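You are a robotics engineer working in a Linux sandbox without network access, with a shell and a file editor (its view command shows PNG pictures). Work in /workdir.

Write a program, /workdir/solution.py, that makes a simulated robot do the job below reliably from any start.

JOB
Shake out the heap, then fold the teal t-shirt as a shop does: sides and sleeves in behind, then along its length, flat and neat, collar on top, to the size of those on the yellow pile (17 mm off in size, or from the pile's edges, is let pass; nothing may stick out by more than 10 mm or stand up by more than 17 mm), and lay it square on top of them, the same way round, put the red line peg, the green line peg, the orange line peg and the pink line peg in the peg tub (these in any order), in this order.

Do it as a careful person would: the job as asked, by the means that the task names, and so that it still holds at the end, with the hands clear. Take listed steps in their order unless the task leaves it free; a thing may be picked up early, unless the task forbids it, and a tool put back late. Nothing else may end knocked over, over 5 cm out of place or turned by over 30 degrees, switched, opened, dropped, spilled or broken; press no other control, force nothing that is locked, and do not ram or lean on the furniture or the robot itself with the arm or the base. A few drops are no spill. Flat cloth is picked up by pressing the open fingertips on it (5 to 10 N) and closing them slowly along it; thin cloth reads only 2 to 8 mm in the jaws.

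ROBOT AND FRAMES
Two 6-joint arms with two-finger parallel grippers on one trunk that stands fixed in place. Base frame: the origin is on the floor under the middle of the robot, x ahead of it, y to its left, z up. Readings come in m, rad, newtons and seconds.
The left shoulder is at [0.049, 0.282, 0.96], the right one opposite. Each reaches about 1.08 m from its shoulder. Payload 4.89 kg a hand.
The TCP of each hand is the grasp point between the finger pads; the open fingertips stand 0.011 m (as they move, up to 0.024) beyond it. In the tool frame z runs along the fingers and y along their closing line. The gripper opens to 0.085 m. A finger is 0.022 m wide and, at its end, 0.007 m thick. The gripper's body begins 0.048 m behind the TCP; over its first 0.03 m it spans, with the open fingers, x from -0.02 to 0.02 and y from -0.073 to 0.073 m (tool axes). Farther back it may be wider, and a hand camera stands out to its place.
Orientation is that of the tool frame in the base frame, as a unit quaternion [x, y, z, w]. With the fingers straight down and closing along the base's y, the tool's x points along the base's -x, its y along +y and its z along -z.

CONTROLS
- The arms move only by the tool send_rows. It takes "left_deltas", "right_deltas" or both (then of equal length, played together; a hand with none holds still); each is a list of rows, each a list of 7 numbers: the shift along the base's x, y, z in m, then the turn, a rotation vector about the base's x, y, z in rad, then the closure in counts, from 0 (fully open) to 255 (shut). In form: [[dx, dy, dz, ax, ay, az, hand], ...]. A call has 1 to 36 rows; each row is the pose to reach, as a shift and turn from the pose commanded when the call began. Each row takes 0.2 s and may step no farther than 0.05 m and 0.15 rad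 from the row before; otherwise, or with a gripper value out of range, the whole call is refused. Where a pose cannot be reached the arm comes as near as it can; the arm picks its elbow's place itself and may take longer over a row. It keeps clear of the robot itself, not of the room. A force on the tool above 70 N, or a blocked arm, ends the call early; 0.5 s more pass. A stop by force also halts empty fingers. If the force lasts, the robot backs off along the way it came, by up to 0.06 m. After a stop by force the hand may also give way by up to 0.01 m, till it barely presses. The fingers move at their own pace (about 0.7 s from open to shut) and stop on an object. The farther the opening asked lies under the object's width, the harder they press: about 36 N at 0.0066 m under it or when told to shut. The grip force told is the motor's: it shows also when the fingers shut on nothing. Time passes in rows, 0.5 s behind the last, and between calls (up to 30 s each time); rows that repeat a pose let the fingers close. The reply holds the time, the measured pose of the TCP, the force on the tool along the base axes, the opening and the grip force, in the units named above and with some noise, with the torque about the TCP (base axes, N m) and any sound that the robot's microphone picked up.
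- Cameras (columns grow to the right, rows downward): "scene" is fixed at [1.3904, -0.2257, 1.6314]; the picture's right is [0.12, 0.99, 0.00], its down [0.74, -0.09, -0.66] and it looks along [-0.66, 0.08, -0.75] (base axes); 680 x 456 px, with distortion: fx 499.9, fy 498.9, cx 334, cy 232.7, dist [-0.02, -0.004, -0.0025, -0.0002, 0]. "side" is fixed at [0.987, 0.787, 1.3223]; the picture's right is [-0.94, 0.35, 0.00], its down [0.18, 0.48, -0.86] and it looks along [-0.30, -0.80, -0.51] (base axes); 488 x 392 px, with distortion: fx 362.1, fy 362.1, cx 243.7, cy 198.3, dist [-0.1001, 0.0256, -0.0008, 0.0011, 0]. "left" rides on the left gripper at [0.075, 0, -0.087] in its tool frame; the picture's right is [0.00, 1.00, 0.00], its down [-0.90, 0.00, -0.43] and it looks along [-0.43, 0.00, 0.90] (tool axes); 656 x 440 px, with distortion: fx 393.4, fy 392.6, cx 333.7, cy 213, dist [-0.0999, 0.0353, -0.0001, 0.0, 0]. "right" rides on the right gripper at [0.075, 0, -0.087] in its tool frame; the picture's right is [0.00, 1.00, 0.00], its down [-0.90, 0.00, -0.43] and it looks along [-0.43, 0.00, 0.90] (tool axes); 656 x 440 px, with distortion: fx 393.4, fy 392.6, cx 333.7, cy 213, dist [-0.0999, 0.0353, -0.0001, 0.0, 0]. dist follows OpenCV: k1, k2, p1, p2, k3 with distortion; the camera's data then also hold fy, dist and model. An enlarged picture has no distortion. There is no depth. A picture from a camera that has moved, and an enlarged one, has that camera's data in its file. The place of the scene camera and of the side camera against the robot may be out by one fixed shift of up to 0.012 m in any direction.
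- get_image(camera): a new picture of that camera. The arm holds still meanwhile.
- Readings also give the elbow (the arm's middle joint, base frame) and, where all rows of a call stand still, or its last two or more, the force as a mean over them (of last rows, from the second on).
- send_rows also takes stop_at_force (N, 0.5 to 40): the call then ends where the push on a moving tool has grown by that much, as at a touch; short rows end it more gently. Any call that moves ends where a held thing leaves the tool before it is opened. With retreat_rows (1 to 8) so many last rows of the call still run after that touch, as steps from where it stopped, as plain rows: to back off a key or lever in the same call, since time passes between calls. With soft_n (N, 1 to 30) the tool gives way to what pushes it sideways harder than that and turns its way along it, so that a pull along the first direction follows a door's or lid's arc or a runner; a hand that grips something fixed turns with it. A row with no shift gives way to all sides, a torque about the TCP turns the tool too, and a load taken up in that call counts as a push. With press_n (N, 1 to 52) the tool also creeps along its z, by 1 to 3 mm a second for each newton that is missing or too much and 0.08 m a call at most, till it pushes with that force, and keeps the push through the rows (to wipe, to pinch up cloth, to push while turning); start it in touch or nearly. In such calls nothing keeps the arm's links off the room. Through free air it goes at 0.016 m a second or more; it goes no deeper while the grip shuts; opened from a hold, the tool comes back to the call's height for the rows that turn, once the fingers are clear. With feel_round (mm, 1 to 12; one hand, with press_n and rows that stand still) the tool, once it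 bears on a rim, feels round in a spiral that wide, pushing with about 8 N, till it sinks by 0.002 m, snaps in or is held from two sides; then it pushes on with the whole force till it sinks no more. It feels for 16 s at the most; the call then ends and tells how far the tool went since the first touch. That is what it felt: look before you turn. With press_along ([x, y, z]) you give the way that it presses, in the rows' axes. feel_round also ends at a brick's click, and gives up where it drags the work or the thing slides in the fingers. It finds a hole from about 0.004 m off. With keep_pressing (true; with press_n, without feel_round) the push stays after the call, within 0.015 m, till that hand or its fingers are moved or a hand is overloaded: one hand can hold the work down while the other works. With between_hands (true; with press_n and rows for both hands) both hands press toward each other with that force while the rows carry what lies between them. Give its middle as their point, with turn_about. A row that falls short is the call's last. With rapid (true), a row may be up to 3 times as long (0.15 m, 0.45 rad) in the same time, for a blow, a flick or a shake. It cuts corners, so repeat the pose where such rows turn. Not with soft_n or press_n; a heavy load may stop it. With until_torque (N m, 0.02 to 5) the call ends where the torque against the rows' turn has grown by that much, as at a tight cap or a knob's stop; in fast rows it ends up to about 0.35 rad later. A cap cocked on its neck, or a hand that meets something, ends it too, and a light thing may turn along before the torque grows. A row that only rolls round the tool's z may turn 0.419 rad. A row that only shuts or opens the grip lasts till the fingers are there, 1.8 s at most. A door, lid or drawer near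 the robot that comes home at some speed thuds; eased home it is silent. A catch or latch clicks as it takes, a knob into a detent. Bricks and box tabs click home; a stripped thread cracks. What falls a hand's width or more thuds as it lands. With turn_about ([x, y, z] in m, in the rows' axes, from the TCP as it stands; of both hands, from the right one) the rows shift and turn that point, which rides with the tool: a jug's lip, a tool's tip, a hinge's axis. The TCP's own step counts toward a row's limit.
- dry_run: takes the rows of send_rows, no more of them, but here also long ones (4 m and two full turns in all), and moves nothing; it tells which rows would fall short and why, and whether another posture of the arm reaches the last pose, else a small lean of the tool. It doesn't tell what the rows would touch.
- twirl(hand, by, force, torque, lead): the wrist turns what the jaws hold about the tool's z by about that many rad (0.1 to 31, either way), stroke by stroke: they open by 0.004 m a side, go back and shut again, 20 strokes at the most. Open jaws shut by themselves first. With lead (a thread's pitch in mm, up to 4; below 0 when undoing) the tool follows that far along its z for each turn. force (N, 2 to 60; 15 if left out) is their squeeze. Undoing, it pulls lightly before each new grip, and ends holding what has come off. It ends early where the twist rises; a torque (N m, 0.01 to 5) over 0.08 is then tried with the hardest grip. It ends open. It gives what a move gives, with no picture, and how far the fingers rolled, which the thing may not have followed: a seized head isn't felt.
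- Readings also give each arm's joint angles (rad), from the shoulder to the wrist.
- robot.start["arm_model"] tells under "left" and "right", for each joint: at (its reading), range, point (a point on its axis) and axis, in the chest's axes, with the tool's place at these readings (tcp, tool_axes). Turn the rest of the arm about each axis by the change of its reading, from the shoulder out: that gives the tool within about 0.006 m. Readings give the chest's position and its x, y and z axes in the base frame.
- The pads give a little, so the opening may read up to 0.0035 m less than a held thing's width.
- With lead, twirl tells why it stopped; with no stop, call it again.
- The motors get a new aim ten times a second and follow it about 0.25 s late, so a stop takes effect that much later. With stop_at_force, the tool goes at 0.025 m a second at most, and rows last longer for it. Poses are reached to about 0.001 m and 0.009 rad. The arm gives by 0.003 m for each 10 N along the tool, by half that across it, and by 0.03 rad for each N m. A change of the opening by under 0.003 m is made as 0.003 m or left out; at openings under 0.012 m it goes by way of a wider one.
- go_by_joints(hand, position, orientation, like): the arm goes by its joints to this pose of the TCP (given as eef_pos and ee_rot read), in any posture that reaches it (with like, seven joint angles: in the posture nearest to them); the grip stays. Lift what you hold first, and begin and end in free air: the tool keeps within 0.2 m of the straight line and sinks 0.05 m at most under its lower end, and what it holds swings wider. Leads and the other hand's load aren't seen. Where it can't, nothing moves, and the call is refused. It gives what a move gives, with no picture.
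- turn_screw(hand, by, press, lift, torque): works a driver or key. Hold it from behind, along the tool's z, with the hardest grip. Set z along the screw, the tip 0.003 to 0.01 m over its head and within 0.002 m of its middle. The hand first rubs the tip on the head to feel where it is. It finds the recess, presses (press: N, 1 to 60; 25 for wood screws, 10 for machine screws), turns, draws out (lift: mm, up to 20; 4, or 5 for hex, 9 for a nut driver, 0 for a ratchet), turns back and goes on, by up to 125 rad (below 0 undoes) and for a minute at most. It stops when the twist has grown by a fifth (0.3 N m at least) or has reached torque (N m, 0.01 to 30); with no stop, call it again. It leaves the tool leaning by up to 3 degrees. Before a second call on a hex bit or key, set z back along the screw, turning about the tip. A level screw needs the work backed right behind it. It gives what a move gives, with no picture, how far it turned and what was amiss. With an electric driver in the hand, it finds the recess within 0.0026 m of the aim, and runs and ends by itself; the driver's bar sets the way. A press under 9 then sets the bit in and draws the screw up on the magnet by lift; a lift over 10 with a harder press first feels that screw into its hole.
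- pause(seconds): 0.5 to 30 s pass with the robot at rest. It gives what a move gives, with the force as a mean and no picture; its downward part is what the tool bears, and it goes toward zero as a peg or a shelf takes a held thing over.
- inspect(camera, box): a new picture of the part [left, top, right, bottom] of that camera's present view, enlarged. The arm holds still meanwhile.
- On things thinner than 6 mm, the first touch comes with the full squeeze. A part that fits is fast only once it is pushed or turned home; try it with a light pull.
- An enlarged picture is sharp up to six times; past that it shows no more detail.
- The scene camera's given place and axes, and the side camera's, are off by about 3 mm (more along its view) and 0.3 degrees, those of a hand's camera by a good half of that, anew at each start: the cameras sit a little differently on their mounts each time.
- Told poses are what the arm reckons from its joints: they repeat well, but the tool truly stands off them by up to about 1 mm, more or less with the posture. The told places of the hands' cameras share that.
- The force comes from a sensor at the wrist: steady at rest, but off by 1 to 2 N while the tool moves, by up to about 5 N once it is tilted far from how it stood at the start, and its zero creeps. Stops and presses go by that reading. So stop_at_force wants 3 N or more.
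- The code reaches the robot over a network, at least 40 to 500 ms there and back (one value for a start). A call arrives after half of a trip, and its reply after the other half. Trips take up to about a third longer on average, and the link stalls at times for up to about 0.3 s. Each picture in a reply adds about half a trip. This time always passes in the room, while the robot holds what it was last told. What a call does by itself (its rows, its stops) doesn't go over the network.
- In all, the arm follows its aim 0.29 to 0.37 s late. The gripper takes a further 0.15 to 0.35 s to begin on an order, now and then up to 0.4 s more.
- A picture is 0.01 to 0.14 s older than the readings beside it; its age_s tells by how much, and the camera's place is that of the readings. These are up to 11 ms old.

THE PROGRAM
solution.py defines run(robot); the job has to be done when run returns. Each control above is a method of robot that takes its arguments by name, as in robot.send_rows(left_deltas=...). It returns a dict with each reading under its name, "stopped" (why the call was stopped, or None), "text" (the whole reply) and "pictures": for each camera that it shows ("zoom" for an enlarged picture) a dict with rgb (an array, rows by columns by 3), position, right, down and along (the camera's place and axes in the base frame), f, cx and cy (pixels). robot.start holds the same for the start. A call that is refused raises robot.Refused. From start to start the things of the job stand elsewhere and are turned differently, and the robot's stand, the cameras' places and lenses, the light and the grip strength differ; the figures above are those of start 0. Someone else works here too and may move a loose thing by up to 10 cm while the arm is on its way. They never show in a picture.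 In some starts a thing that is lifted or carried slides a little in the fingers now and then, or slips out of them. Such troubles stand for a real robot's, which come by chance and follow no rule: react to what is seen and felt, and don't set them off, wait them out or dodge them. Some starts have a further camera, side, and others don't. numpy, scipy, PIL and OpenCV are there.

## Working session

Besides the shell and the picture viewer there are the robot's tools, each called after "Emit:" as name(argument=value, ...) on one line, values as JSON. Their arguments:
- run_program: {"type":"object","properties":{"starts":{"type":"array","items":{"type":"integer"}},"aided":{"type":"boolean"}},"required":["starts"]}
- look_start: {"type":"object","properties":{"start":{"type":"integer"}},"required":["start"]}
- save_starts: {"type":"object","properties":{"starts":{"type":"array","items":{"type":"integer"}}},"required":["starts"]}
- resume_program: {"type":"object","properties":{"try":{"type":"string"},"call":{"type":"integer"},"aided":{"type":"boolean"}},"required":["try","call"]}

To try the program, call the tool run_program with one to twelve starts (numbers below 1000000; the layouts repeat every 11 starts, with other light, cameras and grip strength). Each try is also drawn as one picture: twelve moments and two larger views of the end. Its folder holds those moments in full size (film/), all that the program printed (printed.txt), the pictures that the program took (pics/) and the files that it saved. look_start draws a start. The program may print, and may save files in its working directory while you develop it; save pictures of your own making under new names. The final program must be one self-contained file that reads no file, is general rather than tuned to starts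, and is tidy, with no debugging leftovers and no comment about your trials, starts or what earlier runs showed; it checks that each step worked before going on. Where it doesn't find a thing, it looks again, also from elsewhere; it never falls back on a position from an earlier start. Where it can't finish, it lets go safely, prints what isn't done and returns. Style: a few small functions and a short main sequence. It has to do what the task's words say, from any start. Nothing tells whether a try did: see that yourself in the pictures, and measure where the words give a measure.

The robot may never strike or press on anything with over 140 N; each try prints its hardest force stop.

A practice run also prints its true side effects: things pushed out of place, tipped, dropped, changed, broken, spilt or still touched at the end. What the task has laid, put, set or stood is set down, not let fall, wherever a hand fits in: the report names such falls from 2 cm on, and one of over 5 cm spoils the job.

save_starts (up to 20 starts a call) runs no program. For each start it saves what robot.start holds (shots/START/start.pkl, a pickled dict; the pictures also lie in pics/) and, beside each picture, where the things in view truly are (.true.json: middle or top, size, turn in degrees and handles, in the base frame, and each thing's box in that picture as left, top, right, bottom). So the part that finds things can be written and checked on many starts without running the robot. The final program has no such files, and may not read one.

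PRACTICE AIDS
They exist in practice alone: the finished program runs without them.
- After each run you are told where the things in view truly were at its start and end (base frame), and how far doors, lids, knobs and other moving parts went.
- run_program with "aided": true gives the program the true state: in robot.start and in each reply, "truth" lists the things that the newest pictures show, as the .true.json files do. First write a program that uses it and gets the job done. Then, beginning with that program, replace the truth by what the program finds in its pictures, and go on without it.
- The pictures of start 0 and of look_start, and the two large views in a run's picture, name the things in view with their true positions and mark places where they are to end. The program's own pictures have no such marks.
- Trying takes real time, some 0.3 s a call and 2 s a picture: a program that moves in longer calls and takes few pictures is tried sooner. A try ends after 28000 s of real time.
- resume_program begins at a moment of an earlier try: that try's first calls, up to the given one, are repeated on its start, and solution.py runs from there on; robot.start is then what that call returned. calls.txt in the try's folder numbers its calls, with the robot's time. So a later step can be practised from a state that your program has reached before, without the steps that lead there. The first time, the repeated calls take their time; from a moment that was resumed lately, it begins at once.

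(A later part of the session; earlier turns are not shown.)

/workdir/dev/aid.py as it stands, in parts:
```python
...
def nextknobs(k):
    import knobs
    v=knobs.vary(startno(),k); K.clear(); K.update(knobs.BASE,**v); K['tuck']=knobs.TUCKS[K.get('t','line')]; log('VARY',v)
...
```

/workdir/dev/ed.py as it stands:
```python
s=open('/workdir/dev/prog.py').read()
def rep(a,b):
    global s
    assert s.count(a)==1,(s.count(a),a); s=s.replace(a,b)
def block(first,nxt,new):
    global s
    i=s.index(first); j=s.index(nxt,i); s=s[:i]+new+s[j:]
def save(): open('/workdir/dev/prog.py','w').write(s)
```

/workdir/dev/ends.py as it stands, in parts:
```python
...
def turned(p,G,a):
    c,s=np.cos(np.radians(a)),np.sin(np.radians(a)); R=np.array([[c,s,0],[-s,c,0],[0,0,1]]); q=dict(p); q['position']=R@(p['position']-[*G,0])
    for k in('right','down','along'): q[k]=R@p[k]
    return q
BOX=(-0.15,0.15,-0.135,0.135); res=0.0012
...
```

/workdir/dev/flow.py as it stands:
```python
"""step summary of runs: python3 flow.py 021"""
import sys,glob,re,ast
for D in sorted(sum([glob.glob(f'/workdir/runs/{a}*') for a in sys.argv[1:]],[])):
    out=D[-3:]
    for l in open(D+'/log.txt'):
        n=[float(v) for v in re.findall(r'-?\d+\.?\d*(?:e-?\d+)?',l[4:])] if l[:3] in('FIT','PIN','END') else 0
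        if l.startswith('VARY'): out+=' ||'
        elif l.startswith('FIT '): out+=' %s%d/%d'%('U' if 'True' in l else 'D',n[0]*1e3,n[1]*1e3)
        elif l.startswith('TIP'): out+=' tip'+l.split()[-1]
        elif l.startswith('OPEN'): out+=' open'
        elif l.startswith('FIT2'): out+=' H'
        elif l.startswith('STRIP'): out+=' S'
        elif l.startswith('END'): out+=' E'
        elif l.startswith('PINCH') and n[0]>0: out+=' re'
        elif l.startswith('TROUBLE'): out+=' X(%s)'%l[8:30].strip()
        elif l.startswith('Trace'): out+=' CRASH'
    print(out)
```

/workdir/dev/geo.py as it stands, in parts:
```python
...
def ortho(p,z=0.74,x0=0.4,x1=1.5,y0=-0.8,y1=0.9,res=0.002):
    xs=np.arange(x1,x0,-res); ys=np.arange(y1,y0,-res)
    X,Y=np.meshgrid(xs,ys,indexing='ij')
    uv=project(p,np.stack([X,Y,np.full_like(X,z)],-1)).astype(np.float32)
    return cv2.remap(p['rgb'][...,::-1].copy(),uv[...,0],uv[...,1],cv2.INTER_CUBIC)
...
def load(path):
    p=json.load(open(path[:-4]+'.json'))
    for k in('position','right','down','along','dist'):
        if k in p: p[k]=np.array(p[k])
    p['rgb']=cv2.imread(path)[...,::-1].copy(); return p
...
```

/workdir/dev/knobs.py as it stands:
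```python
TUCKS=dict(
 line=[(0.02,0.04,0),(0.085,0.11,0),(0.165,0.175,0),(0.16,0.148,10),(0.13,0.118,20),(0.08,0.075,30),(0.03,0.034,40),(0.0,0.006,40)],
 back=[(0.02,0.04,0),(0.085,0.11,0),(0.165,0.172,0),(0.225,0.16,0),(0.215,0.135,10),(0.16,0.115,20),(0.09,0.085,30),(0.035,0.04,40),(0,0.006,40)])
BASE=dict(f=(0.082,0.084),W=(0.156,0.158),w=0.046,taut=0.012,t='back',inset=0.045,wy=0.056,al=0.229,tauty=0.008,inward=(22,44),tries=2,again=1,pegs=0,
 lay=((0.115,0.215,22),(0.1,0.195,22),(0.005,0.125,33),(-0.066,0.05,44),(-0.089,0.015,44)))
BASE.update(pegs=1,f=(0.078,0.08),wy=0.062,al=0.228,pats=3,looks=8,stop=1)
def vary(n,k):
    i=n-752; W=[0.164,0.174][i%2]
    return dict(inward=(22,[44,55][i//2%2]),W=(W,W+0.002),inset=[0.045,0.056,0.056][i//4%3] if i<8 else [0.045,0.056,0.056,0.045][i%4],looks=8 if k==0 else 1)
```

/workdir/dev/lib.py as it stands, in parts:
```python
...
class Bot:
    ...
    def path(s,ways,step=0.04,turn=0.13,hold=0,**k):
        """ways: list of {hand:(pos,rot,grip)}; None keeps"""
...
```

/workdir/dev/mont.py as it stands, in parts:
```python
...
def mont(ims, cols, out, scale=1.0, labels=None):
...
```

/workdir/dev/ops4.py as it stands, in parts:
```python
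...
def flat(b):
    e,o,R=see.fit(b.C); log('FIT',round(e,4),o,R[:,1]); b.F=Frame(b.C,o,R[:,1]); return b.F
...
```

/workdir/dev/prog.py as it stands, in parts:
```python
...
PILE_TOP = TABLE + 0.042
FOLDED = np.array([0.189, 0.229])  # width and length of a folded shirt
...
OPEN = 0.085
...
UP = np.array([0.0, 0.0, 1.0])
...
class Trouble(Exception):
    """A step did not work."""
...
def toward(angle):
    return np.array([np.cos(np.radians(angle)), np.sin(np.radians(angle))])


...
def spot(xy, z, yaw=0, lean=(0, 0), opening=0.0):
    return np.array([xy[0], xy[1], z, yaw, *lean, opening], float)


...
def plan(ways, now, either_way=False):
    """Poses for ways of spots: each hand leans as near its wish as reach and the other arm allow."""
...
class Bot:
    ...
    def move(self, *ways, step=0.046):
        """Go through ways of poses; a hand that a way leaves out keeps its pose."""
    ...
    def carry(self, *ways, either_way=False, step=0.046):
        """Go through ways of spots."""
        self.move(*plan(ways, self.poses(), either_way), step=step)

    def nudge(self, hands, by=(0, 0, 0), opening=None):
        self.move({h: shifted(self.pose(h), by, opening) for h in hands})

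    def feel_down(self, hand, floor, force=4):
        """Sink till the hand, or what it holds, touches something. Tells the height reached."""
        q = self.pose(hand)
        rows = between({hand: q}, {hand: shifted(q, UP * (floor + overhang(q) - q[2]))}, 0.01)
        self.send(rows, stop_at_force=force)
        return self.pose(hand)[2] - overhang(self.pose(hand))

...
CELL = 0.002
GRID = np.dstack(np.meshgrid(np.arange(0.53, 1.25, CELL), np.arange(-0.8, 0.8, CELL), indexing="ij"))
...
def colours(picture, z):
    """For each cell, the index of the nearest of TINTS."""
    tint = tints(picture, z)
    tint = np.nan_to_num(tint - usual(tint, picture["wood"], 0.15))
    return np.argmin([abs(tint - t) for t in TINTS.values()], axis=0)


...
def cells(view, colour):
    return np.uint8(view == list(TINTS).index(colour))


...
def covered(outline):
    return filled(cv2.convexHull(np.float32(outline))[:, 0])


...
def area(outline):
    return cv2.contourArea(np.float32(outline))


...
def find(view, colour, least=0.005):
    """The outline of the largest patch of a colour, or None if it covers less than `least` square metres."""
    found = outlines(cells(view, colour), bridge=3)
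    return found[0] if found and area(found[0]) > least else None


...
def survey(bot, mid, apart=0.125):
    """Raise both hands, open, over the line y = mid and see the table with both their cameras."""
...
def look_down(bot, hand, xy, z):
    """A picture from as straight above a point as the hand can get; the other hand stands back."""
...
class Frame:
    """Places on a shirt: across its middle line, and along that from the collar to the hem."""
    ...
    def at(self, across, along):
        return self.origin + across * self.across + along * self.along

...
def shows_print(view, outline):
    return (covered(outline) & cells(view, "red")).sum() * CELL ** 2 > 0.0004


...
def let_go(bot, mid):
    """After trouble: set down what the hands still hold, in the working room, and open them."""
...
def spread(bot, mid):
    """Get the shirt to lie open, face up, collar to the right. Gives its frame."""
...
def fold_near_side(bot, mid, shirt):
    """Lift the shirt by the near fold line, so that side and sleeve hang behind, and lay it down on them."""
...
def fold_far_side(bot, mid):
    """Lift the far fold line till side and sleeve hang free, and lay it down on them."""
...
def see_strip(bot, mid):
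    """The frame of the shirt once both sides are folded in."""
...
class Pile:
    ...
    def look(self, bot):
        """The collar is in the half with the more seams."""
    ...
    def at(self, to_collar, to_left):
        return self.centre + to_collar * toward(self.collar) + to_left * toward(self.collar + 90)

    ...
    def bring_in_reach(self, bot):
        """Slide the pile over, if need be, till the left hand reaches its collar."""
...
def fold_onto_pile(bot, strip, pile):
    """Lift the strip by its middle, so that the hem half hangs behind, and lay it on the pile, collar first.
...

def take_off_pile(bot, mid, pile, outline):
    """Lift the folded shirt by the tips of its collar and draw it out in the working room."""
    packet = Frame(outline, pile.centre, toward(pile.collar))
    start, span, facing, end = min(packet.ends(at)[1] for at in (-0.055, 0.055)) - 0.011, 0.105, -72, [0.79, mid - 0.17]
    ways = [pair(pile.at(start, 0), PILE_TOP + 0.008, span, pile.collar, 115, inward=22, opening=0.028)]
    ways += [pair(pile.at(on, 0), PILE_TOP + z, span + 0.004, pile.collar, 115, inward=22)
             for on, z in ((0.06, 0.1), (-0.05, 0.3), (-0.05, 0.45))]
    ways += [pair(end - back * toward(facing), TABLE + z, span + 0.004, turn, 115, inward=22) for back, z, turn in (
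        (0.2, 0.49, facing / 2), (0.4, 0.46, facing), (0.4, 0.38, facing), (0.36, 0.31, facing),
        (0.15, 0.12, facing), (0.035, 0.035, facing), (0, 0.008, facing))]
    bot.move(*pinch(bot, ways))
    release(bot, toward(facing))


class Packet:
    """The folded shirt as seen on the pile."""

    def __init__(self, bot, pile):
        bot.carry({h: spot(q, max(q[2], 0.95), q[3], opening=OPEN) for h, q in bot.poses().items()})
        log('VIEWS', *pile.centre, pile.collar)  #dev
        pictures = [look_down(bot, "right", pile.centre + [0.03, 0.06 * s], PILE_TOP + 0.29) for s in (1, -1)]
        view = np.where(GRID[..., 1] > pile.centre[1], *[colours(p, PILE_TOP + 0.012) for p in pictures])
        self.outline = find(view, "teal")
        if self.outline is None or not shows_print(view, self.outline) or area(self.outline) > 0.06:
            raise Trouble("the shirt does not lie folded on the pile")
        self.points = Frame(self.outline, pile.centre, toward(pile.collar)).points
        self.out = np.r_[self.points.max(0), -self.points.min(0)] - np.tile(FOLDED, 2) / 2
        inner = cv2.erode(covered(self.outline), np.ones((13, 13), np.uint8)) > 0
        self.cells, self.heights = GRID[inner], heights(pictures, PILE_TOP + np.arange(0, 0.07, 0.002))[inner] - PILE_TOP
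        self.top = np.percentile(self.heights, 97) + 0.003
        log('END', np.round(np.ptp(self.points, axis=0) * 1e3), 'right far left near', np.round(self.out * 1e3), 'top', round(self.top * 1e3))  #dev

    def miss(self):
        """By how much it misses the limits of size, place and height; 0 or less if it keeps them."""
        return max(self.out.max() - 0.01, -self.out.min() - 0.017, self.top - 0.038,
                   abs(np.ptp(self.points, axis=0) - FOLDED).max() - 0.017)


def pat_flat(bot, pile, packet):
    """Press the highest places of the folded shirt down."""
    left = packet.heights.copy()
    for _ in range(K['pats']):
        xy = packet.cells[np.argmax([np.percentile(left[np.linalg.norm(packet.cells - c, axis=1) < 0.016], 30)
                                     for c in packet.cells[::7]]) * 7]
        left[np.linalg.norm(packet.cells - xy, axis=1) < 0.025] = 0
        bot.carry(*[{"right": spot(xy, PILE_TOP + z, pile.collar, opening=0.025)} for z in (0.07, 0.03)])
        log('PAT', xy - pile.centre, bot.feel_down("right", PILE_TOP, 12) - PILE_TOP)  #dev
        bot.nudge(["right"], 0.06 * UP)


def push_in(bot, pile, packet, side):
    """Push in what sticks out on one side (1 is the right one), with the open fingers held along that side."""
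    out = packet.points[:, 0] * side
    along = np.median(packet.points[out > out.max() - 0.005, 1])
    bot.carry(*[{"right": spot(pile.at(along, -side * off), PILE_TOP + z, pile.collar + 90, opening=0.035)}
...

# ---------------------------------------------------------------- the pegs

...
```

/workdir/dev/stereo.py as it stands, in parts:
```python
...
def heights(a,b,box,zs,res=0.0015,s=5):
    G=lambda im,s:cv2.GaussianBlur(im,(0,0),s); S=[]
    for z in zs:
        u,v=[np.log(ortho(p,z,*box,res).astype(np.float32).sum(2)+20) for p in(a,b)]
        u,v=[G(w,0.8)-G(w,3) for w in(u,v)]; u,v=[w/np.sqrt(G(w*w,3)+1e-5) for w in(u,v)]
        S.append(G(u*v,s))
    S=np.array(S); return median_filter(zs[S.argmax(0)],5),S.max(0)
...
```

```bash
cd /workdir; rm -f v/a.png; python3 dev/flow.py 022; python3 dev/ends.py 022 | cut -c1-210; grep -h PAT runs/022_start75[2-5]/log.txt
```

```text
752 || D23/16 tip0 U7/2 U3/2 H re S E E || re U0/0
753 || D23/16 tip0 U7/3 U5/3 H S E E E || re U0/0
754 || D23/16 tip0 U8/3 U4/2 H S E E || re U0/0
755 || D23/16 tip0 U10/4 U6/4 H S E E E || U0/0
756 || D23/16 tip0 U9/4 U4/2 H S E E || U0/0
757 || D23/16 tip0 U7/2 U4/2 H S E E || re U0/0
758 || D24/16 tip0 U8/3 U4/3 re re H S E E || U0/0
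759 || D23/16 tip0 U9/3 U4/2 H S E E E || re U0/0
760 || D23/16 tip0 U7/2 U6/3 H S E E || re U0/0
761 || D23/16 tip0 U7/2 U3/2 H re S E E E || re re X(stopped in row 3 (righ)
762 || D24/16 tip0 U8/2 U4/2 H S E E || re U0/0
763 || D23/16 tip0 U7/3 U4/2 H S E E E || U0/0
752.0 187x224 far-3 near-2 left+1 right-3 w[168 176 185 178] h[27 36 41] top 41 inward (22 44) W (164 166) inset 45 looks 8 strip 168 165 166 168 173 Y 72 68
752.1 191x226 far-2 near-2 left+3 right-2 w[168 178 187 180] h[24 27 30] top 31 inward (22 44) W (164 166) inset 45 looks 8 strip 168 165 166 168 173 Y 72 68
753.0 193x222 far-8 near+1 left-11 right+15 w[164 169 185 192] h[29 35 38] top 39 inward (22 44) W (174 176) inset 45 looks 8 strip 164 167 161 163 177 Y 129 78
753.1 193x223 far-5 near-1 left-11 right+15 w[164 172 185 192] h[26 30 32] top 33 inward (22 44) W (174 176) inset 45 looks 8 strip 164 167 161 163 177 Y 129 78
753.2 191x224 far-5 near+1 left-11 right+13 w[163 172 185 190] h[26 30 32] top 33 inward (22 44) W (174 176) inset 45 looks 8 strip 164 167 161 163 177 Y 129 78
754.0 172x228 far+4 near-5 left-7 right-10 w[167 166 172 167] h[29 44 48] top 47 inward (22 55) W (164 166) inset 45 looks 8 strip 162 164 162 168 172 Y 81 81
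754.1 178x229 far+4 near-4 left-1 right-10 w[167 170 173 169] h[27 33 35] top 39 inward (22 55) W (164 166) inset 45 looks 8 strip 162 164 162 168 172 Y 81 81
755.0 191x223 far-4 near-2 left+4 right-3 w[169 175 184 186] h[27 35 38] top 42 inward (22 55) W (174 176) inset 45 looks 8 strip 176 174 174 177 184 Y 7 67
755.1 191x222 far-6 near-1 left+6 right-4 w[170 178 186 184] h[21 27 32] top 42 inward (22 55) W (174 176) inset 45 looks 8 strip 176 174 174 177 184 Y 7 67
755.2 187x222 far-6 near-1 left+2 right-4 w[170 176 184 180] h[21 27 30] top 42 inward (22 55) W (174 176) inset 45 looks 8 strip 176 174 174 177 184 Y 7 67
756.0 178x223 far-5 near-1 left-7 right-4 w[172 173 176 169] h[29 38 45] top 47 inward (22 44) W (164 166) inset 56 looks 8 strip 175 172 173 173 174 Y 169 68
756.1 180x222 far-6 near-1 left-5 right-4 w[173 175 179 173] h[23 29 32] top 39 inward (22 44) W (164 166) inset 56 looks 8 strip 175 172 173 173 174 Y 169 68
757.0 184x223 far-2 near-4 left-5 right-0 w[168 176 174 172] h[32 39 42] top 42 inward (22 44) W (174 176) inset 56 looks 8 strip 177 172 161 169 172 Y 72 65
757.1 187x223 far-1 near-5 left-4 right+2 w[169 178 178 176] h[29 33 35] top 32 inward (22 44) W (174 176) inset 56 looks 8 strip 177 172 161 169 172 Y 72 65
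758.0 179x221 far-3 near-5 left-9 right-2 w[172 166 167 160] h[36 50 53] top 53 inward (22 55) W (164 166) inset 56 looks 8 strip 166 168 168 175 180 Y 75 88
758.1 178x221 far-1 near-8 left-7 right-4 w[172 170 168 162] h[30 36 39] top 37 inward (22 55) W (164 166) inset 56 looks 8 strip 166 168 168 175 180 Y 75 88
759.0 185x223 far+1 near-7 left-1 right-3 w[178 175 185 174] h[27 39 42] top 46 inward (22 55) W (174 176) inset 56 looks 8 strip 179 178 172 179 184 Y 7 77
759.1 186x223 far+2 near-8 left+1 right-4 w[179 179 186 180] h[23 29 32] top 41 inward (22 55) W (174 176) inset 56 looks 8 strip 179 178 172 179 184 Y 7 77
759.2 186x223 far+2 near-8 left-0 right-3 w[179 178 185 180] h[23 29 32] top 41 inward (22 55) W (174 176) inset 56 looks 8 strip 179 178 172 179 184 Y 7 77
760.0 166x223 far-3 near-3 left-16 right-8 w[166 157 157 152] h[30 41 44] top 47 inward (22 44) W (164 166) inset 45 looks 8 strip 166 163 162 159 164 Y 76 72
760.1 166x222 far-3 near-4 left-16 right-8 w[164 158 162 161] h[27 32 33] top 35 inward (22 44) W (164 166) inset 45 looks 8 strip 166 163 162 159 164 Y 76 72
761.0 194x222 far-2 near-5 left+1 right+4 w[180 176 186 187] h[21 30 33] top 36 inward (22 44) W (174 176) inset 56 looks 8 strip 175 174 173 172 169 Y 65 65
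761.1 194x223 far-1 near-5 left+1 right+4 w[179 175 188 187] h[20 24 26] top 32 inward (22 44) W (174 176) inset 56 looks 8 strip 175 174 173 172 169 Y 65 65
761.2 192x223 far-1 near-5 left+1 right+2 w[179 175 186 186] h[21 24 26] top 32 inward (22 44) W (174 176) inset 56 looks 8 strip 175 174 173 172 169 Y 65 65
762.0 174x220 far-9 near-1 left-4 right-11 w[169 172 174 169] h[27 36 39] top 41 inward (22 55) W (164 166) inset 56 looks 8 strip 170 167 168 173 173 Y 156 68
762.1 176x220 far-8 near-2 left-3 right-10 w[170 174 176 173] h[24 29 30] top 34 inward (22 55) W (164 166) inset 56 looks 8 strip 170 167 168 173 173 Y 156 68
763.0 192x224 far-4 near-1 left+4 right-2 w[168 174 186 191] h[33 41 44] top 42 inward (22 55) W (174 176) inset 45 looks 8 strip 170 171 166 169 172 Y 164 66
763.1 193x224 far-4 near-1 left+6 right-2 w[169 176 190 192] h[29 35 36] top 37 inward (22 55) W (174 176) inset 45 looks 8 strip 170 171 166 169 172 Y 164 66
763.2 187x224 far-4 near-1 left-0 right-2 w[169 176 186 185] h[29 33 36] top 37 inward (22 55) W (174 176) inset 45 looks 8 strip 170 171 166 169 172 Y 164 66
PAT [0.00449721 0.0171124 ] 0.010600235560369597
PAT [ 0.02049721 -0.0108876 ] 0.010501249185837502
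PAT [0.00249721 0.0491124 ] 0.010468107071814226
PAT [0.02580273 0.0480237 ] 0.01140912799132765
PAT [ 0.02980273 -0.0519763 ] 0.01170615291968169
PAT [-0.10419727 -0.0379763 ] 0.008622001235260246
PAT [-0.0283494   0.06261426] 0.010408219285647835
PAT [0.0016506  0.05661426] 0.010574678292623485
PAT [0.0176506  0.02661426] 0.014003179378857866
PAT [-0.04135499  0.06931585] 0.00764354665154543
PAT [-0.03135499 -0.00668415] 0.008902819936119633
PAT [-0.00135499 -0.00068415] 0.011126978535332843
```

View /workdir/v/a.png

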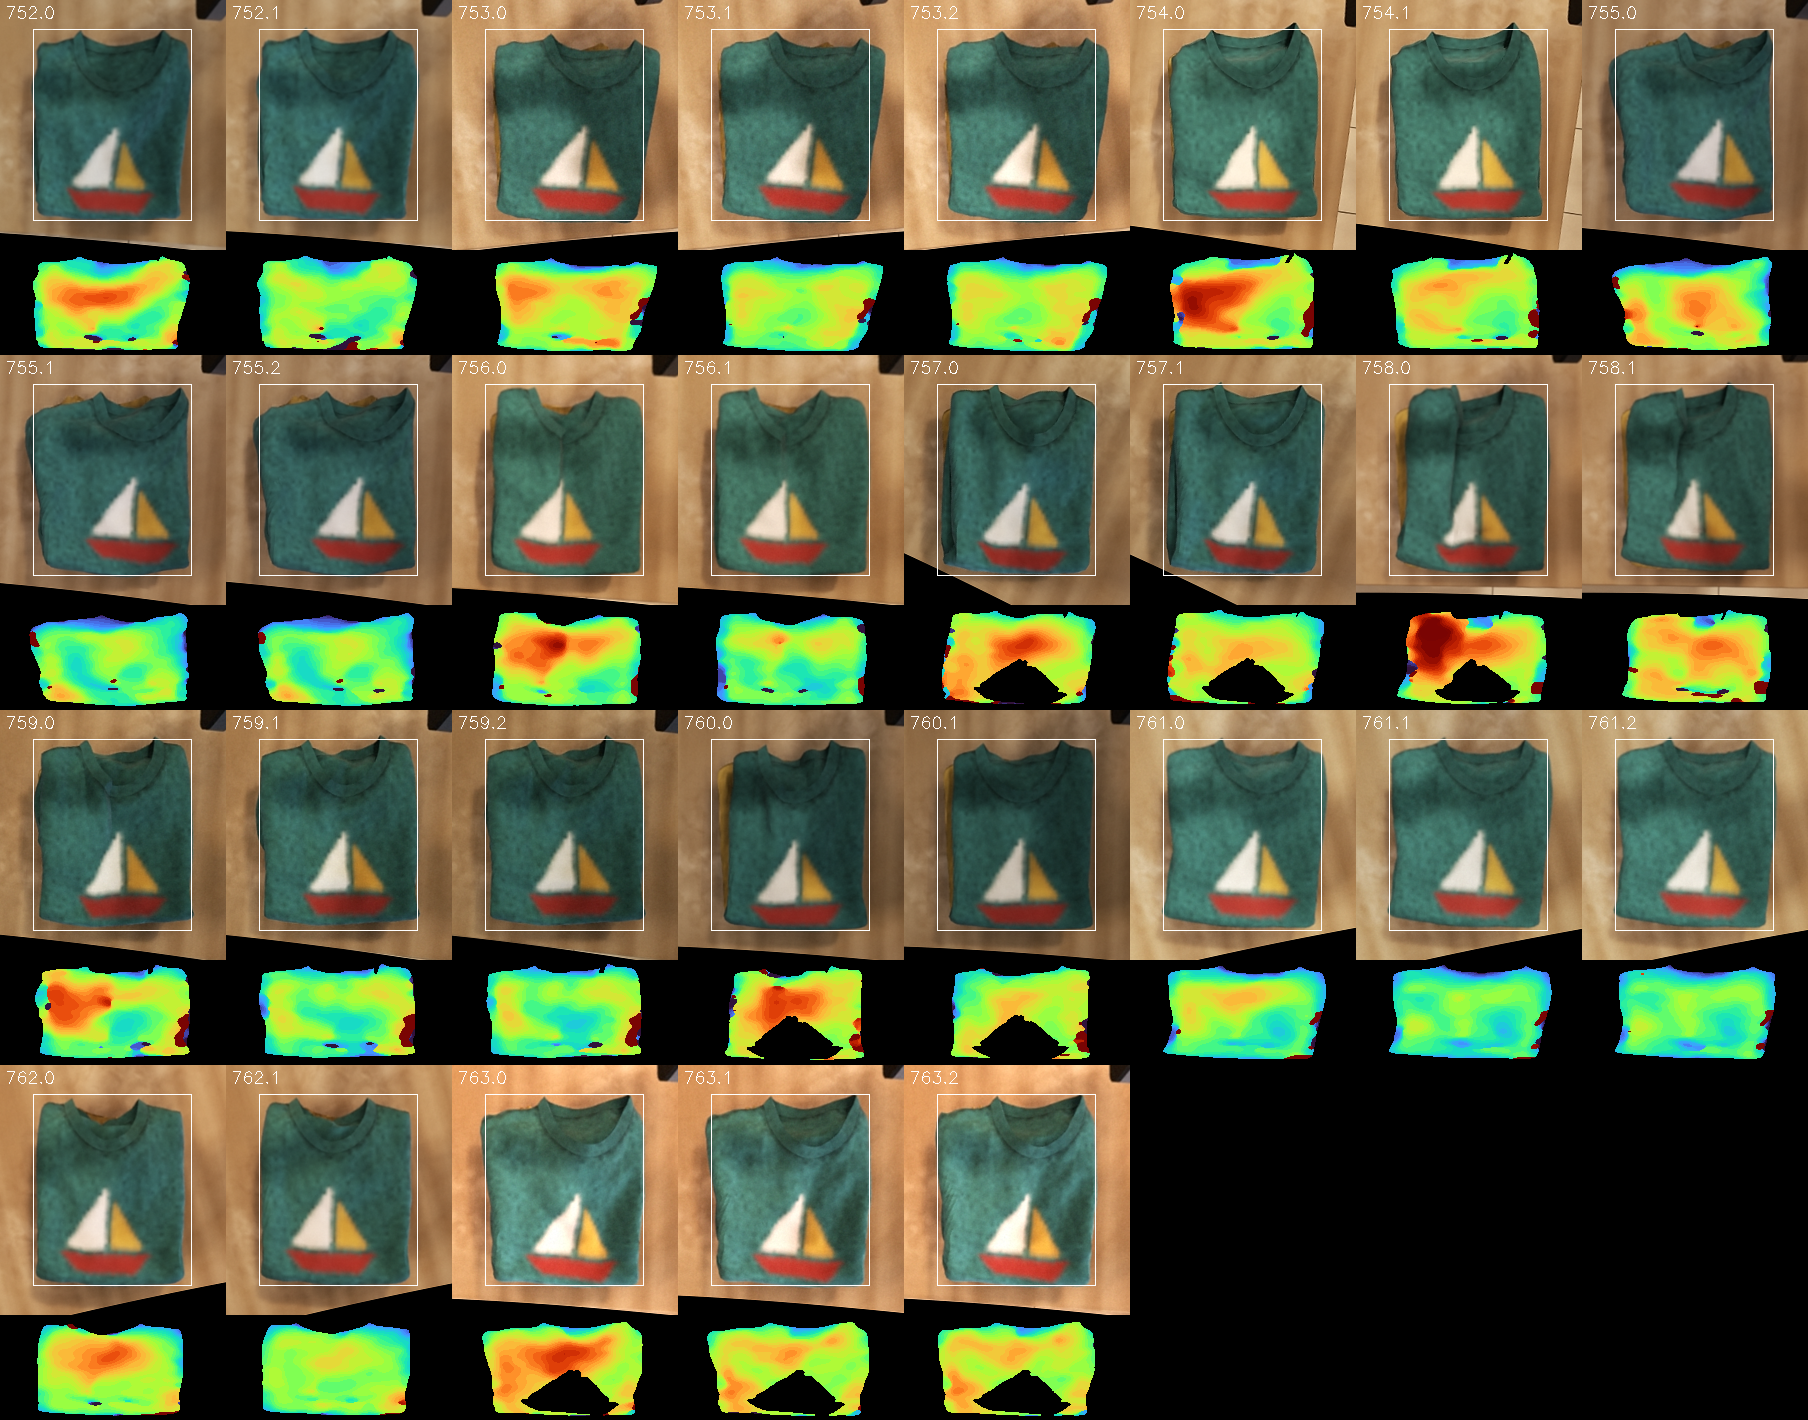

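```bash
cd /workdir; cat dev/stereo.py dev/surv.py; cat > /tmp/t/pk.py <<'E'
import sys; sys.path.insert(0,'/workdir/dev')
from ends import *
A=[];L=[]
for a in sys.argv[1:]:
    n,m=map(int,a.split('.')); D=glob.glob(f'/workdir/runs/*_start{n}')[-1]; T=open(D+'/log.txt').read().splitlines()
    ps=sorted(glob.glob(D+'/pics/*right.png'))[-sum(l.startswith('pic right') for l in T):]
    e=[i for i,l in enumerate(T) if l.startswith('VIEWS')][m]; *G,az=map(float,T[e].split()[1:4]); k=sum(l.startswith('pic right') for l in T[:e])
    a,b=turned(load(ps[k]),np.array(G),az),turned(load(ps[k+1]),np.array(G),az); r=0.0007
    H,q=heights(a,b,BOX,np.arange(0.775,0.85,0.001),r,5)
    V=cv2.applyColorMap(np.clip((H-0.782)/0.05*255,0,255).astype(np.uint8),cv2.COLORMAP_TURBO)
    A.append(np.vstack([ortho(a,0.805,*BOX,r),ortho(b,0.805,*BOX,r),V])); L.append(str(n))
mont(A,len(A),'/workdir/v/a.png',1,L)
E
rm -f v/a.png; python3 /tmp/t/pk.py 755.1 759.1 754.1 756.1
```

```text
import sys,glob; sys.path.insert(0,'/workdir/dev')
from geo import *; from mont import *
import see
from scipy.ndimage import median_filter
def heights(a,b,box,zs,res=0.0015,s=5):
    G=lambda im,s:cv2.GaussianBlur(im,(0,0),s); S=[]
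    for z in zs:
        u,v=[np.log(ortho(p,z,*box,res).astype(np.float32).sum(2)+20) for p in(a,b)]
        u,v=[G(w,0.8)-G(w,3) for w in(u,v)]; u,v=[w/np.sqrt(G(w*w,3)+1e-5) for w in(u,v)]
        S.append(G(u*v,s))
    S=np.array(S); return median_filter(zs[S.argmax(0)],5),S.max(0)
def show(a,b,box,z0,top=0.05,res=0.0015):
    H,q=heights(a,b,box,np.arange(z0,z0+top+0.012,0.0015),res); im=ortho(a,z0+0.015,*box,res)
    m=see.teal(im[...,::-1]).astype(np.uint8); c=max(cv2.findContours(m,0,1)[0],key=cv2.contourArea); m=cv2.drawContours(m*0,[c],0,1,-1)
    V=cv2.applyColorMap(np.clip((H-z0)/top*255,0,255).astype(np.uint8),cv2.COLORMAP_TURBO); V[m==0]=0
    k=cv2.erode(m,np.ones((11,11),np.uint8))>0
    return im,V,np.percentile((H[k]-z0)*1e3,[10,50,90,98]).round(),q[k].mean().round(2)
if __name__=='__main__':
    A=[];L=[]
    for d in sys.argv[2:]:
        i=int(sys.argv[1]); l=sorted(glob.glob(f'/workdir/runs/{d}/pics/*left.png'))[i]; r=sorted(glob.glob(f'/workdir/runs/{d}/pics/*right.png'))[i]
        im,V,p,q=show(load(l),load(r),(0.58,0.9,-0.27,0.27),0.74,0.04); print(d,p,q); A.append(np.vstack([im,V])); L.append(d[-3:])
    mont(A,4,'/workdir/v/a.png',1,L)
"""survey pictures that go with log lines, true corners marked: python3 surv.py TAG index cols run..."""
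import sys,glob,ast,os; sys.path.insert(0,'/workdir/dev')
from geo import *; from mont import *
def at(D,tag,idx,truth=False):
    T=open(D+'/log.txt').read().splitlines(); e=[i for i,l in enumerate(T) if l.startswith(tag+' ')]; out=[]
    for i in (e if idx=='all' else [e[int(j)] for j in idx.split(',') if int(j)<len(e)]):
        k=[sum(l.startswith('pic '+c) for l in T[:i]) for c in('left','right')]
        out.append([load(sorted(glob.glob(D+f'/pics/*{c}.png'))[j]) for c,j in zip(('left','right'),k)])
        if truth: out[-1].append([t for t in ast.literal_eval([l for l in T[:i] if l.startswith('pic ')][-1].split(' ',2)[2]) if 'teal' in t['name']])
    return out
def fused(l,r,S,res=0.002):
    mid=(l['position'][1]+r['position'][1])/2
    im=np.hstack([top(l,0.746,(0.54,1.13,mid,mid+0.3),res,False),top(r,0.746,(0.54,1.13,mid-0.3,mid),res,False)])
    im=np.uint8(255*(im/255.)**0.8)
    for j,p in enumerate(S[0]['own_corners'] if S else []): cv2.circle(im,(int((mid+0.3-p[1])/res),int((1.13-p[0])/res)),3,(255,0,255) if j<2 else (0,255,255),-1)
    return im
if __name__=='__main__':
    A=[];L=[]
    for D in sorted(sum([glob.glob(f'/workdir/runs/{a}') for a in sys.argv[4:]],[])):
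        for tag,idx in zip(sys.argv[1].split('+'),sys.argv[2].split('+')):
            for j,(l,r,S) in enumerate(at(D,tag,idx,True)):
                A.append(fused(l,r,S,float(os.environ.get('RES',0.002)))); L.append(D.split('start')[-1]+'.'+str(j))
    mont(A,int(sys.argv[3]),'/workdir/v/a.png',1,L)
```

View /workdir/v/a.png

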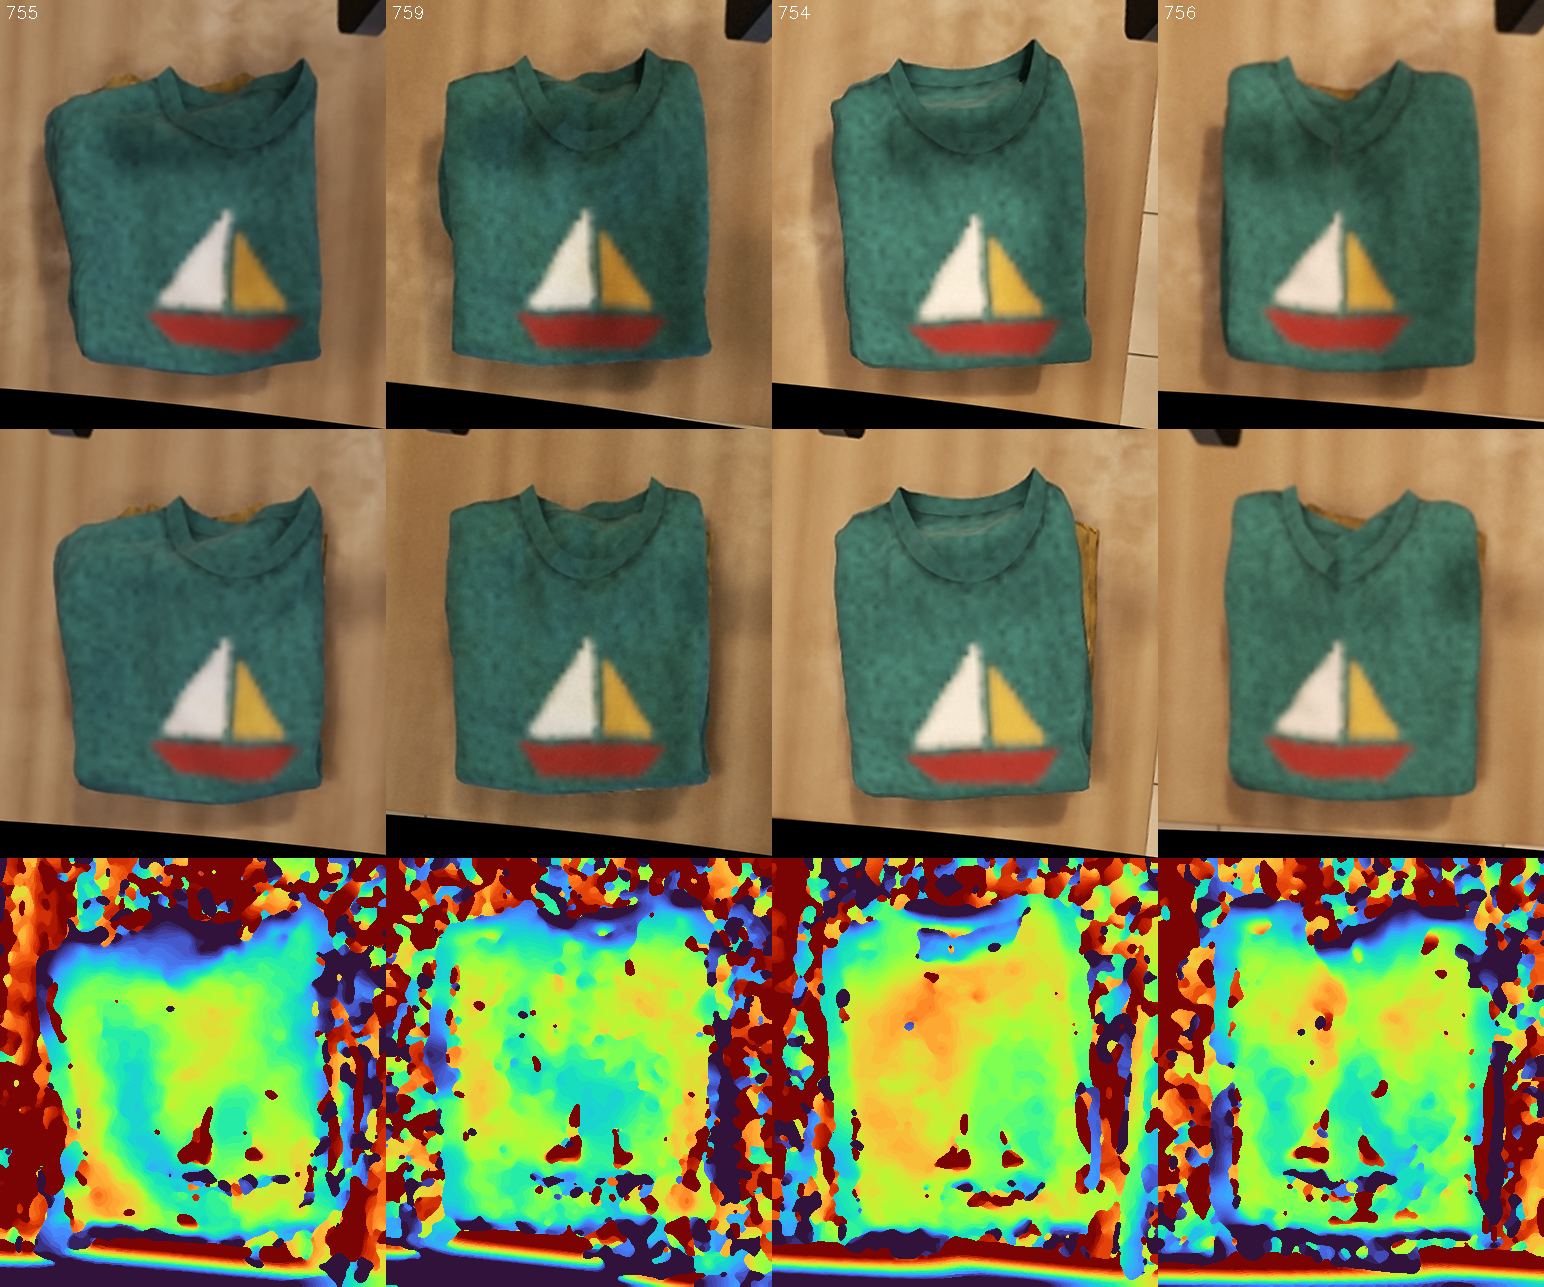

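```bash
cd /workdir; rm -f v/a.png; RES=0.0035 python3 dev/surv.py FIT+STRIP+FIT 2+0+3 9 '022*'; grep -h -A0 'PINCH' runs/022_start7{52,56,57,60,61}/log.txt | awk '{printf "%s %s %s%s | ", $2,$3,$4,$5} END {print ""}'
```

```text
0 0.002 [0.0064] |    | 0 0.002 [0.0036] |    | 0 0.002 [0.0032,0.0036] |    | 0 0.0033 [0.004,0.0044] |    | 0 0.0033 [0.0032,0.0044] |    | 1 0.0033 [0.0044] |    | 0 0.005 [0.0072,0.0068] |    | 0 0.002 [0.002,0.0] |    | 1 0.002 [0.0032] |    | 0 0.002 [0.0061] |    | 0 0.002 [0.0032] |    | 0 0.002 [0.0029,0.0032] |    | 0 0.0033 [0.0065,0.005] |    | 0 0.0033 [0.0036,0.0072] |    | 0 0.005 [0.0169,0.0068] |    | 0 0.002 [0.0022,0.0043] |    | 0 0.002 [0.0067] |    | 0 0.002 [0.0036] |    | 0 0.002 [0.0031,0.0036] |    | 0 0.0033 [0.0072,0.0077] |    | 0 0.0033 [0.0041,0.0043] |    | 0 0.005 [0.0072,0.0065] |    | 0 0.002 [0.0019,0.0017] |    | 1 0.002 [0.0029,0.0036] |    | 0 0.002 [0.0051] |    | 0 0.002 [0.0032] |    | 0 0.002 [0.004,0.0036] |    | 0 0.0033 [0.0055,0.0036] |    | 0 0.0033 [0.0072,0.0065] |    | 0 0.005 [0.0076,0.0072] |    | 0 0.002 [0.0015,0.0047] |    | 1 0.002 [0.0029] |    | 0 0.002 [0.0077] |    | 0 0.002 [0.0043] |    | 0 0.002 [0.004,0.004] |    | 0 0.0033 [0.0043,0.0037] |    | 0 0.0033 [0.0031,0.0037] |    | 1 0.0033 [0.0068] |    | 0 0.005 [0.0065,0.0065] |    | 0 0.002 [0.0019,0.0] |    | 1 0.002 [0.004,0.0] |    | 2 0.002 [0.0012] | 
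```

View /workdir/v/a.png

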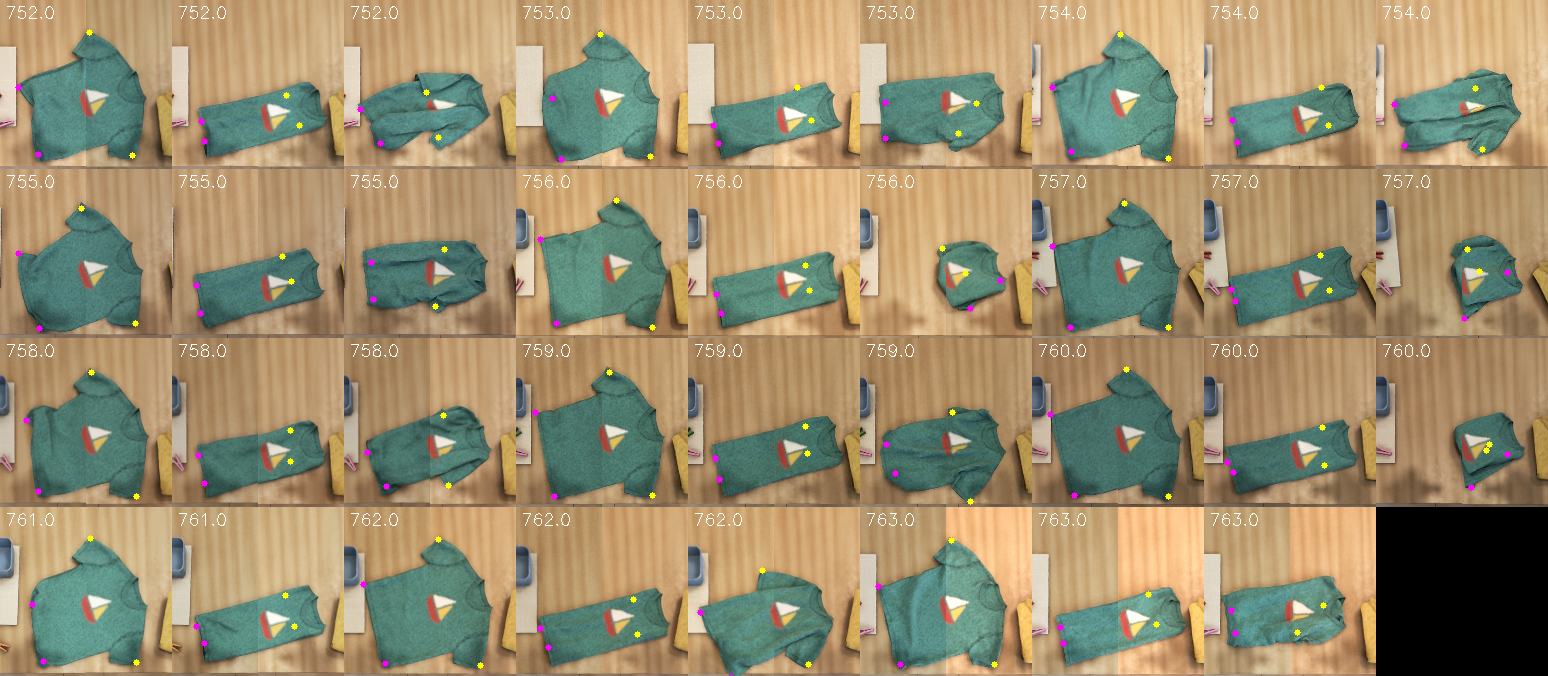

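```bash
cd /workdir; cat > /tmp/t/mv.py <<'E'
import glob,ast,numpy as np
for D in sorted(sum([glob.glob(f'/workdir/runs/{a}*') for a in('017','018','019','020','021','022')],[])):
    last={}; out=[]; stage='0'
    try: T=open(D+'/log.txt').read().splitlines()
    except: continue
    took=set()
    for l in T:
        if l[:3] in('TIP','PEG','END','STR','TUB','FIT'): stage=l.split()[0]
        if l.startswith('PEG'): took.add(l.split()[1])
        if l.startswith('PINCH'): took.add('teal')
        if not l.startswith('pic '): continue
        for t in ast.literal_eval(l.split(' ',2)[2]):
            n=t['name']; c=np.array(t.get('centre',t.get('top')))
            key=n+(str(round(c[2],2)) if 'yellow' in n else '')
            if n.split()[0] in took: continue
            if key in last and np.linalg.norm(c[:2]-last[key][:2])>0.015 and not('yellow' in n and int(D.split('start')[-1])%11==0): out.append(f'{n[:12]} {np.linalg.norm(c-last[key]):.3f}@{stage}')
            last[key]=c
    if out: print(D[-12:],out[:5])
E
python3 /tmp/t/mv.py; grep -l 'slid\|left the tool' runs/0{17,18,19,20,21,22}*/log.txt | wc -l; ls -d runs/0{17,18,19,20,21,22}* | wc -l; grep -h 'TROUBLE' runs/0{17,18,19,20,21,22}*/log.txt | cut -c1-70 | sort | uniq -c
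```

```text
2
60
      2 TROUBLE a hand fell short
      1 TROUBLE stopped in row 24 (right hand): the held thing left the tool; 
      1 TROUBLE stopped in row 3 (right hand): the held thing left the tool; t
     10 TROUBLE the shirt does not lie opengrep: runs/020*/log.txt: No such file or directory
ls: cannot access 'runs/020*': No such file or directory
grep: runs/020*/log.txt: No such file or directory
```

```bash
cd /workdir; cp dev/prog.py dev/prog_022.py; python3 - <<'E'
exec(open('dev/ed.py').read())
block("class Packet:","# ---------------------------------------------------------------- the pegs",'''class Packet:
    """The folded shirt as seen on the pile. Its points are taken to the right and toward the collar."""

    def __init__(self, bot, pile):
        bot.carry({h: spot(q, max(q[2], 0.95), q[3], opening=OPEN) for h, q in bot.poses().items()})
        log('VIEWS', *pile.centre, pile.collar)  #dev
        pictures = [look_down(bot, "right", pile.centre + [0.03, 0.06 * s], PILE_TOP + 0.29) for s in (1, -1)]
        view = np.where(GRID[..., 1] > pile.centre[1], *[colours(p, PILE_TOP + 0.012) for p in pictures])
        outline = find(view, "teal")
        if outline is None or not shows_print(view, outline) or area(outline) > 0.06:
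            raise Trouble("the shirt does not lie folded on the pile")
        self.frame = Frame(outline, pile.centre, toward(pile.collar))
        self.out = np.array([self.frame.points.max(0), -self.frame.points.min(0)]) - FOLDED / 2
        self.bare = (cells(view, "yellow") > covered(outline)).sum() * CELL ** 2
        inner = cv2.erode(covered(outline), np.ones((15, 15), np.uint8)) > 0
        self.cells, self.heights = GRID[inner], heights(pictures, PILE_TOP + np.arange(0, 0.07, 0.002))[inner]
        self.top = np.percentile(self.heights, 98) - PILE_TOP
        log('END', np.round((self.out.sum(0) + FOLDED) * 1e3), 'right far left near', np.round(self.out.ravel() * 1e3), 'top', round(self.top * 1e3), 'bare', round(self.bare * 1e4))  #dev

    def miss(self):
        """By how much it misses the limits of size, place and height; 0 or less if it keeps them."""
        return max(abs(self.out.sum(0)).max() - 0.017, -self.out.min() - 0.017, self.out.max() - 0.01,
                   self.top - 0.036, (self.bare - 0.008) / FOLDED[1])

    def bumps(self, count):
        """Its highest places, some way apart."""
        near = cdist(self.cells[::7], self.cells) < 0.014
        places, levels = self.cells[::7], np.array([np.percentile(self.heights[k], 30) for k in near])
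        for _ in range(count):
            xy = places[np.argmax(levels)]
            levels[np.linalg.norm(places - xy, axis=1) < 0.036] = 0
            yield xy

    def fold_corners(self):
        return [self.cells[np.argmax(self.cells @ (s * self.frame.across - self.frame.along))] for s in (1, -1)]


def pat(bot, pile, xy):
    """Press one place of the folded shirt down."""
    bot.carry(*[{"right": spot(xy, PILE_TOP + z, pile.collar, opening=0.022)} for z in (0.075, 0.028)])
    bot.feel_down("right", PILE_TOP + 0.003, 12)
    bot.nudge(["right"], 0.06 * UP)


def push_in(bot, pile, packet):
    """Push in the side that sticks out more, with the open fingers held along it."""
    side = 1 if packet.out[0, 0] > packet.out[1, 0] else -1
    across, along = packet.frame.points.T * [[side], [1]]
    along, start = np.median(along[across > across.max() - 0.005]), across.max() + 0.025
    poses = plan([{"right": spot(pile.at(along, -side * off), PILE_TOP + z, pile.collar + 90, opening=0.055)}
                  for off, z in ((start, 0.08), (start, 0.002), (FOLDED[0] / 2 + K['push'], 0.002), (start, 0.002),
                                 (start, 0.08))], bot.poses(), True)
    bot.move(*poses[:2])
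    bot.move(*poses[2:4], step=0.008)
    bot.move(poses[4])


def neaten(bot, pile):
    """Push in and pat down the shirt on the pile till it is square and flat. Gives how it then lies."""
    packet = Packet(bot, pile)
    for again in range(3):
        sticks_out = packet.out[:, 0].max() > 0.005
        if again and packet.top < 0.031 and not sticks_out or packet.miss() > 0.025:
            break
        if sticks_out:
            push_in(bot, pile, packet)
        for xy in [*packet.bumps(4 - bool(again)), *packet.fold_corners() * (not again)]:
            pat(bot, pile, xy)
        packet = Packet(bot, pile)
    return packet


def fold_shirt(bot, mid, pile):
    """Fold the shirt onto the pile, anew if a step fails. Tells whether it lies there as it should."""
    packet = None
    for attempt in range(K['tries']):
        nextknobs(attempt)  #dev
        try:
            if packet:
                packet, frame = None, packet.frame
                take_off_pile(bot, mid, pile, frame)
            shirt = spread(bot, mid)
            if attempt and K.get('stop'): return  #dev
            fold_near_side(bot, mid, shirt)
            fold_far_side(bot, mid)
            survey(bot, mid)
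            pile.look(bot)
            pile.bring_in_reach(bot)
            fold_onto_pile(bot, see_strip(bot, mid), pile)
            packet = neaten(bot, pile)
            if packet.miss() <= 0.001 and not K.get('again'):
                return True
        except Trouble as trouble:
            print("Folding:", trouble)
            log('TROUBLE', trouble)  #dev
            let_go(bot, mid)
    return False


''')
rep("def take_off_pile(bot, mid, pile, outline):","def take_off_pile(bot, mid, pile, packet):")
rep("    packet = Frame(outline, pile.centre, toward(pile.collar))\n","")
save()
E
python3 - <<'E'
import re
p='/workdir/dev/knobs.py'; s=open(p).read()
s=s[:s.index('BASE.update')]+'''BASE.update(pegs=0,f=(0.078,0.08),wy=0.062,al=0.232,looks=4,stop=0,tries=1,again=0,push=0.002,inward=(22,44),
 lay=((0.115,0.217,22),(0.1,0.197,22),(0.004,0.126,33),(-0.068,0.05,44),(-0.091,0.015,44)))
def vary(n,k):
    i=n-764; W=[0.174,0.18][i%2]
    return dict(W=(W,W+0.002),inset=[0.051,0.057][i//2%2])
'''
open(p,'w').write(s)
E
cp dev/prog.py solution.py; cd /tmp/t; rm -f log.txt; python3 /workdir/dev/sim.py 764 765 766 769 770 771; grep -E '^(UNR|CLO|Tra|TRO|=====T|END)' log.txt
```

```text
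UNREACH 0.005
END [189. 229.] right far left near [-0.  1.  0. -0.] top 68 bare 4
=====T 196 5 ['strip', 'down', 'diag', 'flat', 'half', 'strip', 'packet'] (array([ 0.699, -0.179]), -6.0)
END [189. 229.] right far left near [-0.  1.  0. -0.] top 68 bare 5
=====T 156 5 ['strip', 'down', 'diag', 'flat', 'half', 'strip', 'packet'] (array([ 0.706, -0.416]), 8.0)
END [189. 229.] right far left near [ 0. -1. -0.  1.] top 68 bare 4
=====T 175 5 ['strip', 'down', 'diag', 'flat', 'half', 'strip', 'packet'] (array([ 0.72, -0.38]), 6.0)
END [189. 229.] right far left near [ 0.  0.  0. -0.] top 68 bare 4
=====T 174 5 ['strip', 'down', 'diag', 'flat', 'half', 'strip', 'packet'] (array([ 0.691, -0.411]), 1.0)
UNREACH 0.004
END [189. 229.] right far left near [ 0. -0. -0.  0.] top 68 bare 5
=====T 179 5 ['strip', 'down', 'diag', 'flat', 'half', 'strip', 'packet'] (array([ 0.71816963, -0.51692642]), np.float64(-5.157223701477051))
END [189. 230.] right far left near [ 0. -0.  0.  1.] top 68 bare 3
=====T 193 5 ['strip', 'down', 'diag', 'flat', 'half', 'strip', 'packet'] (array([ 0.746, -0.199]), 3.0)
```

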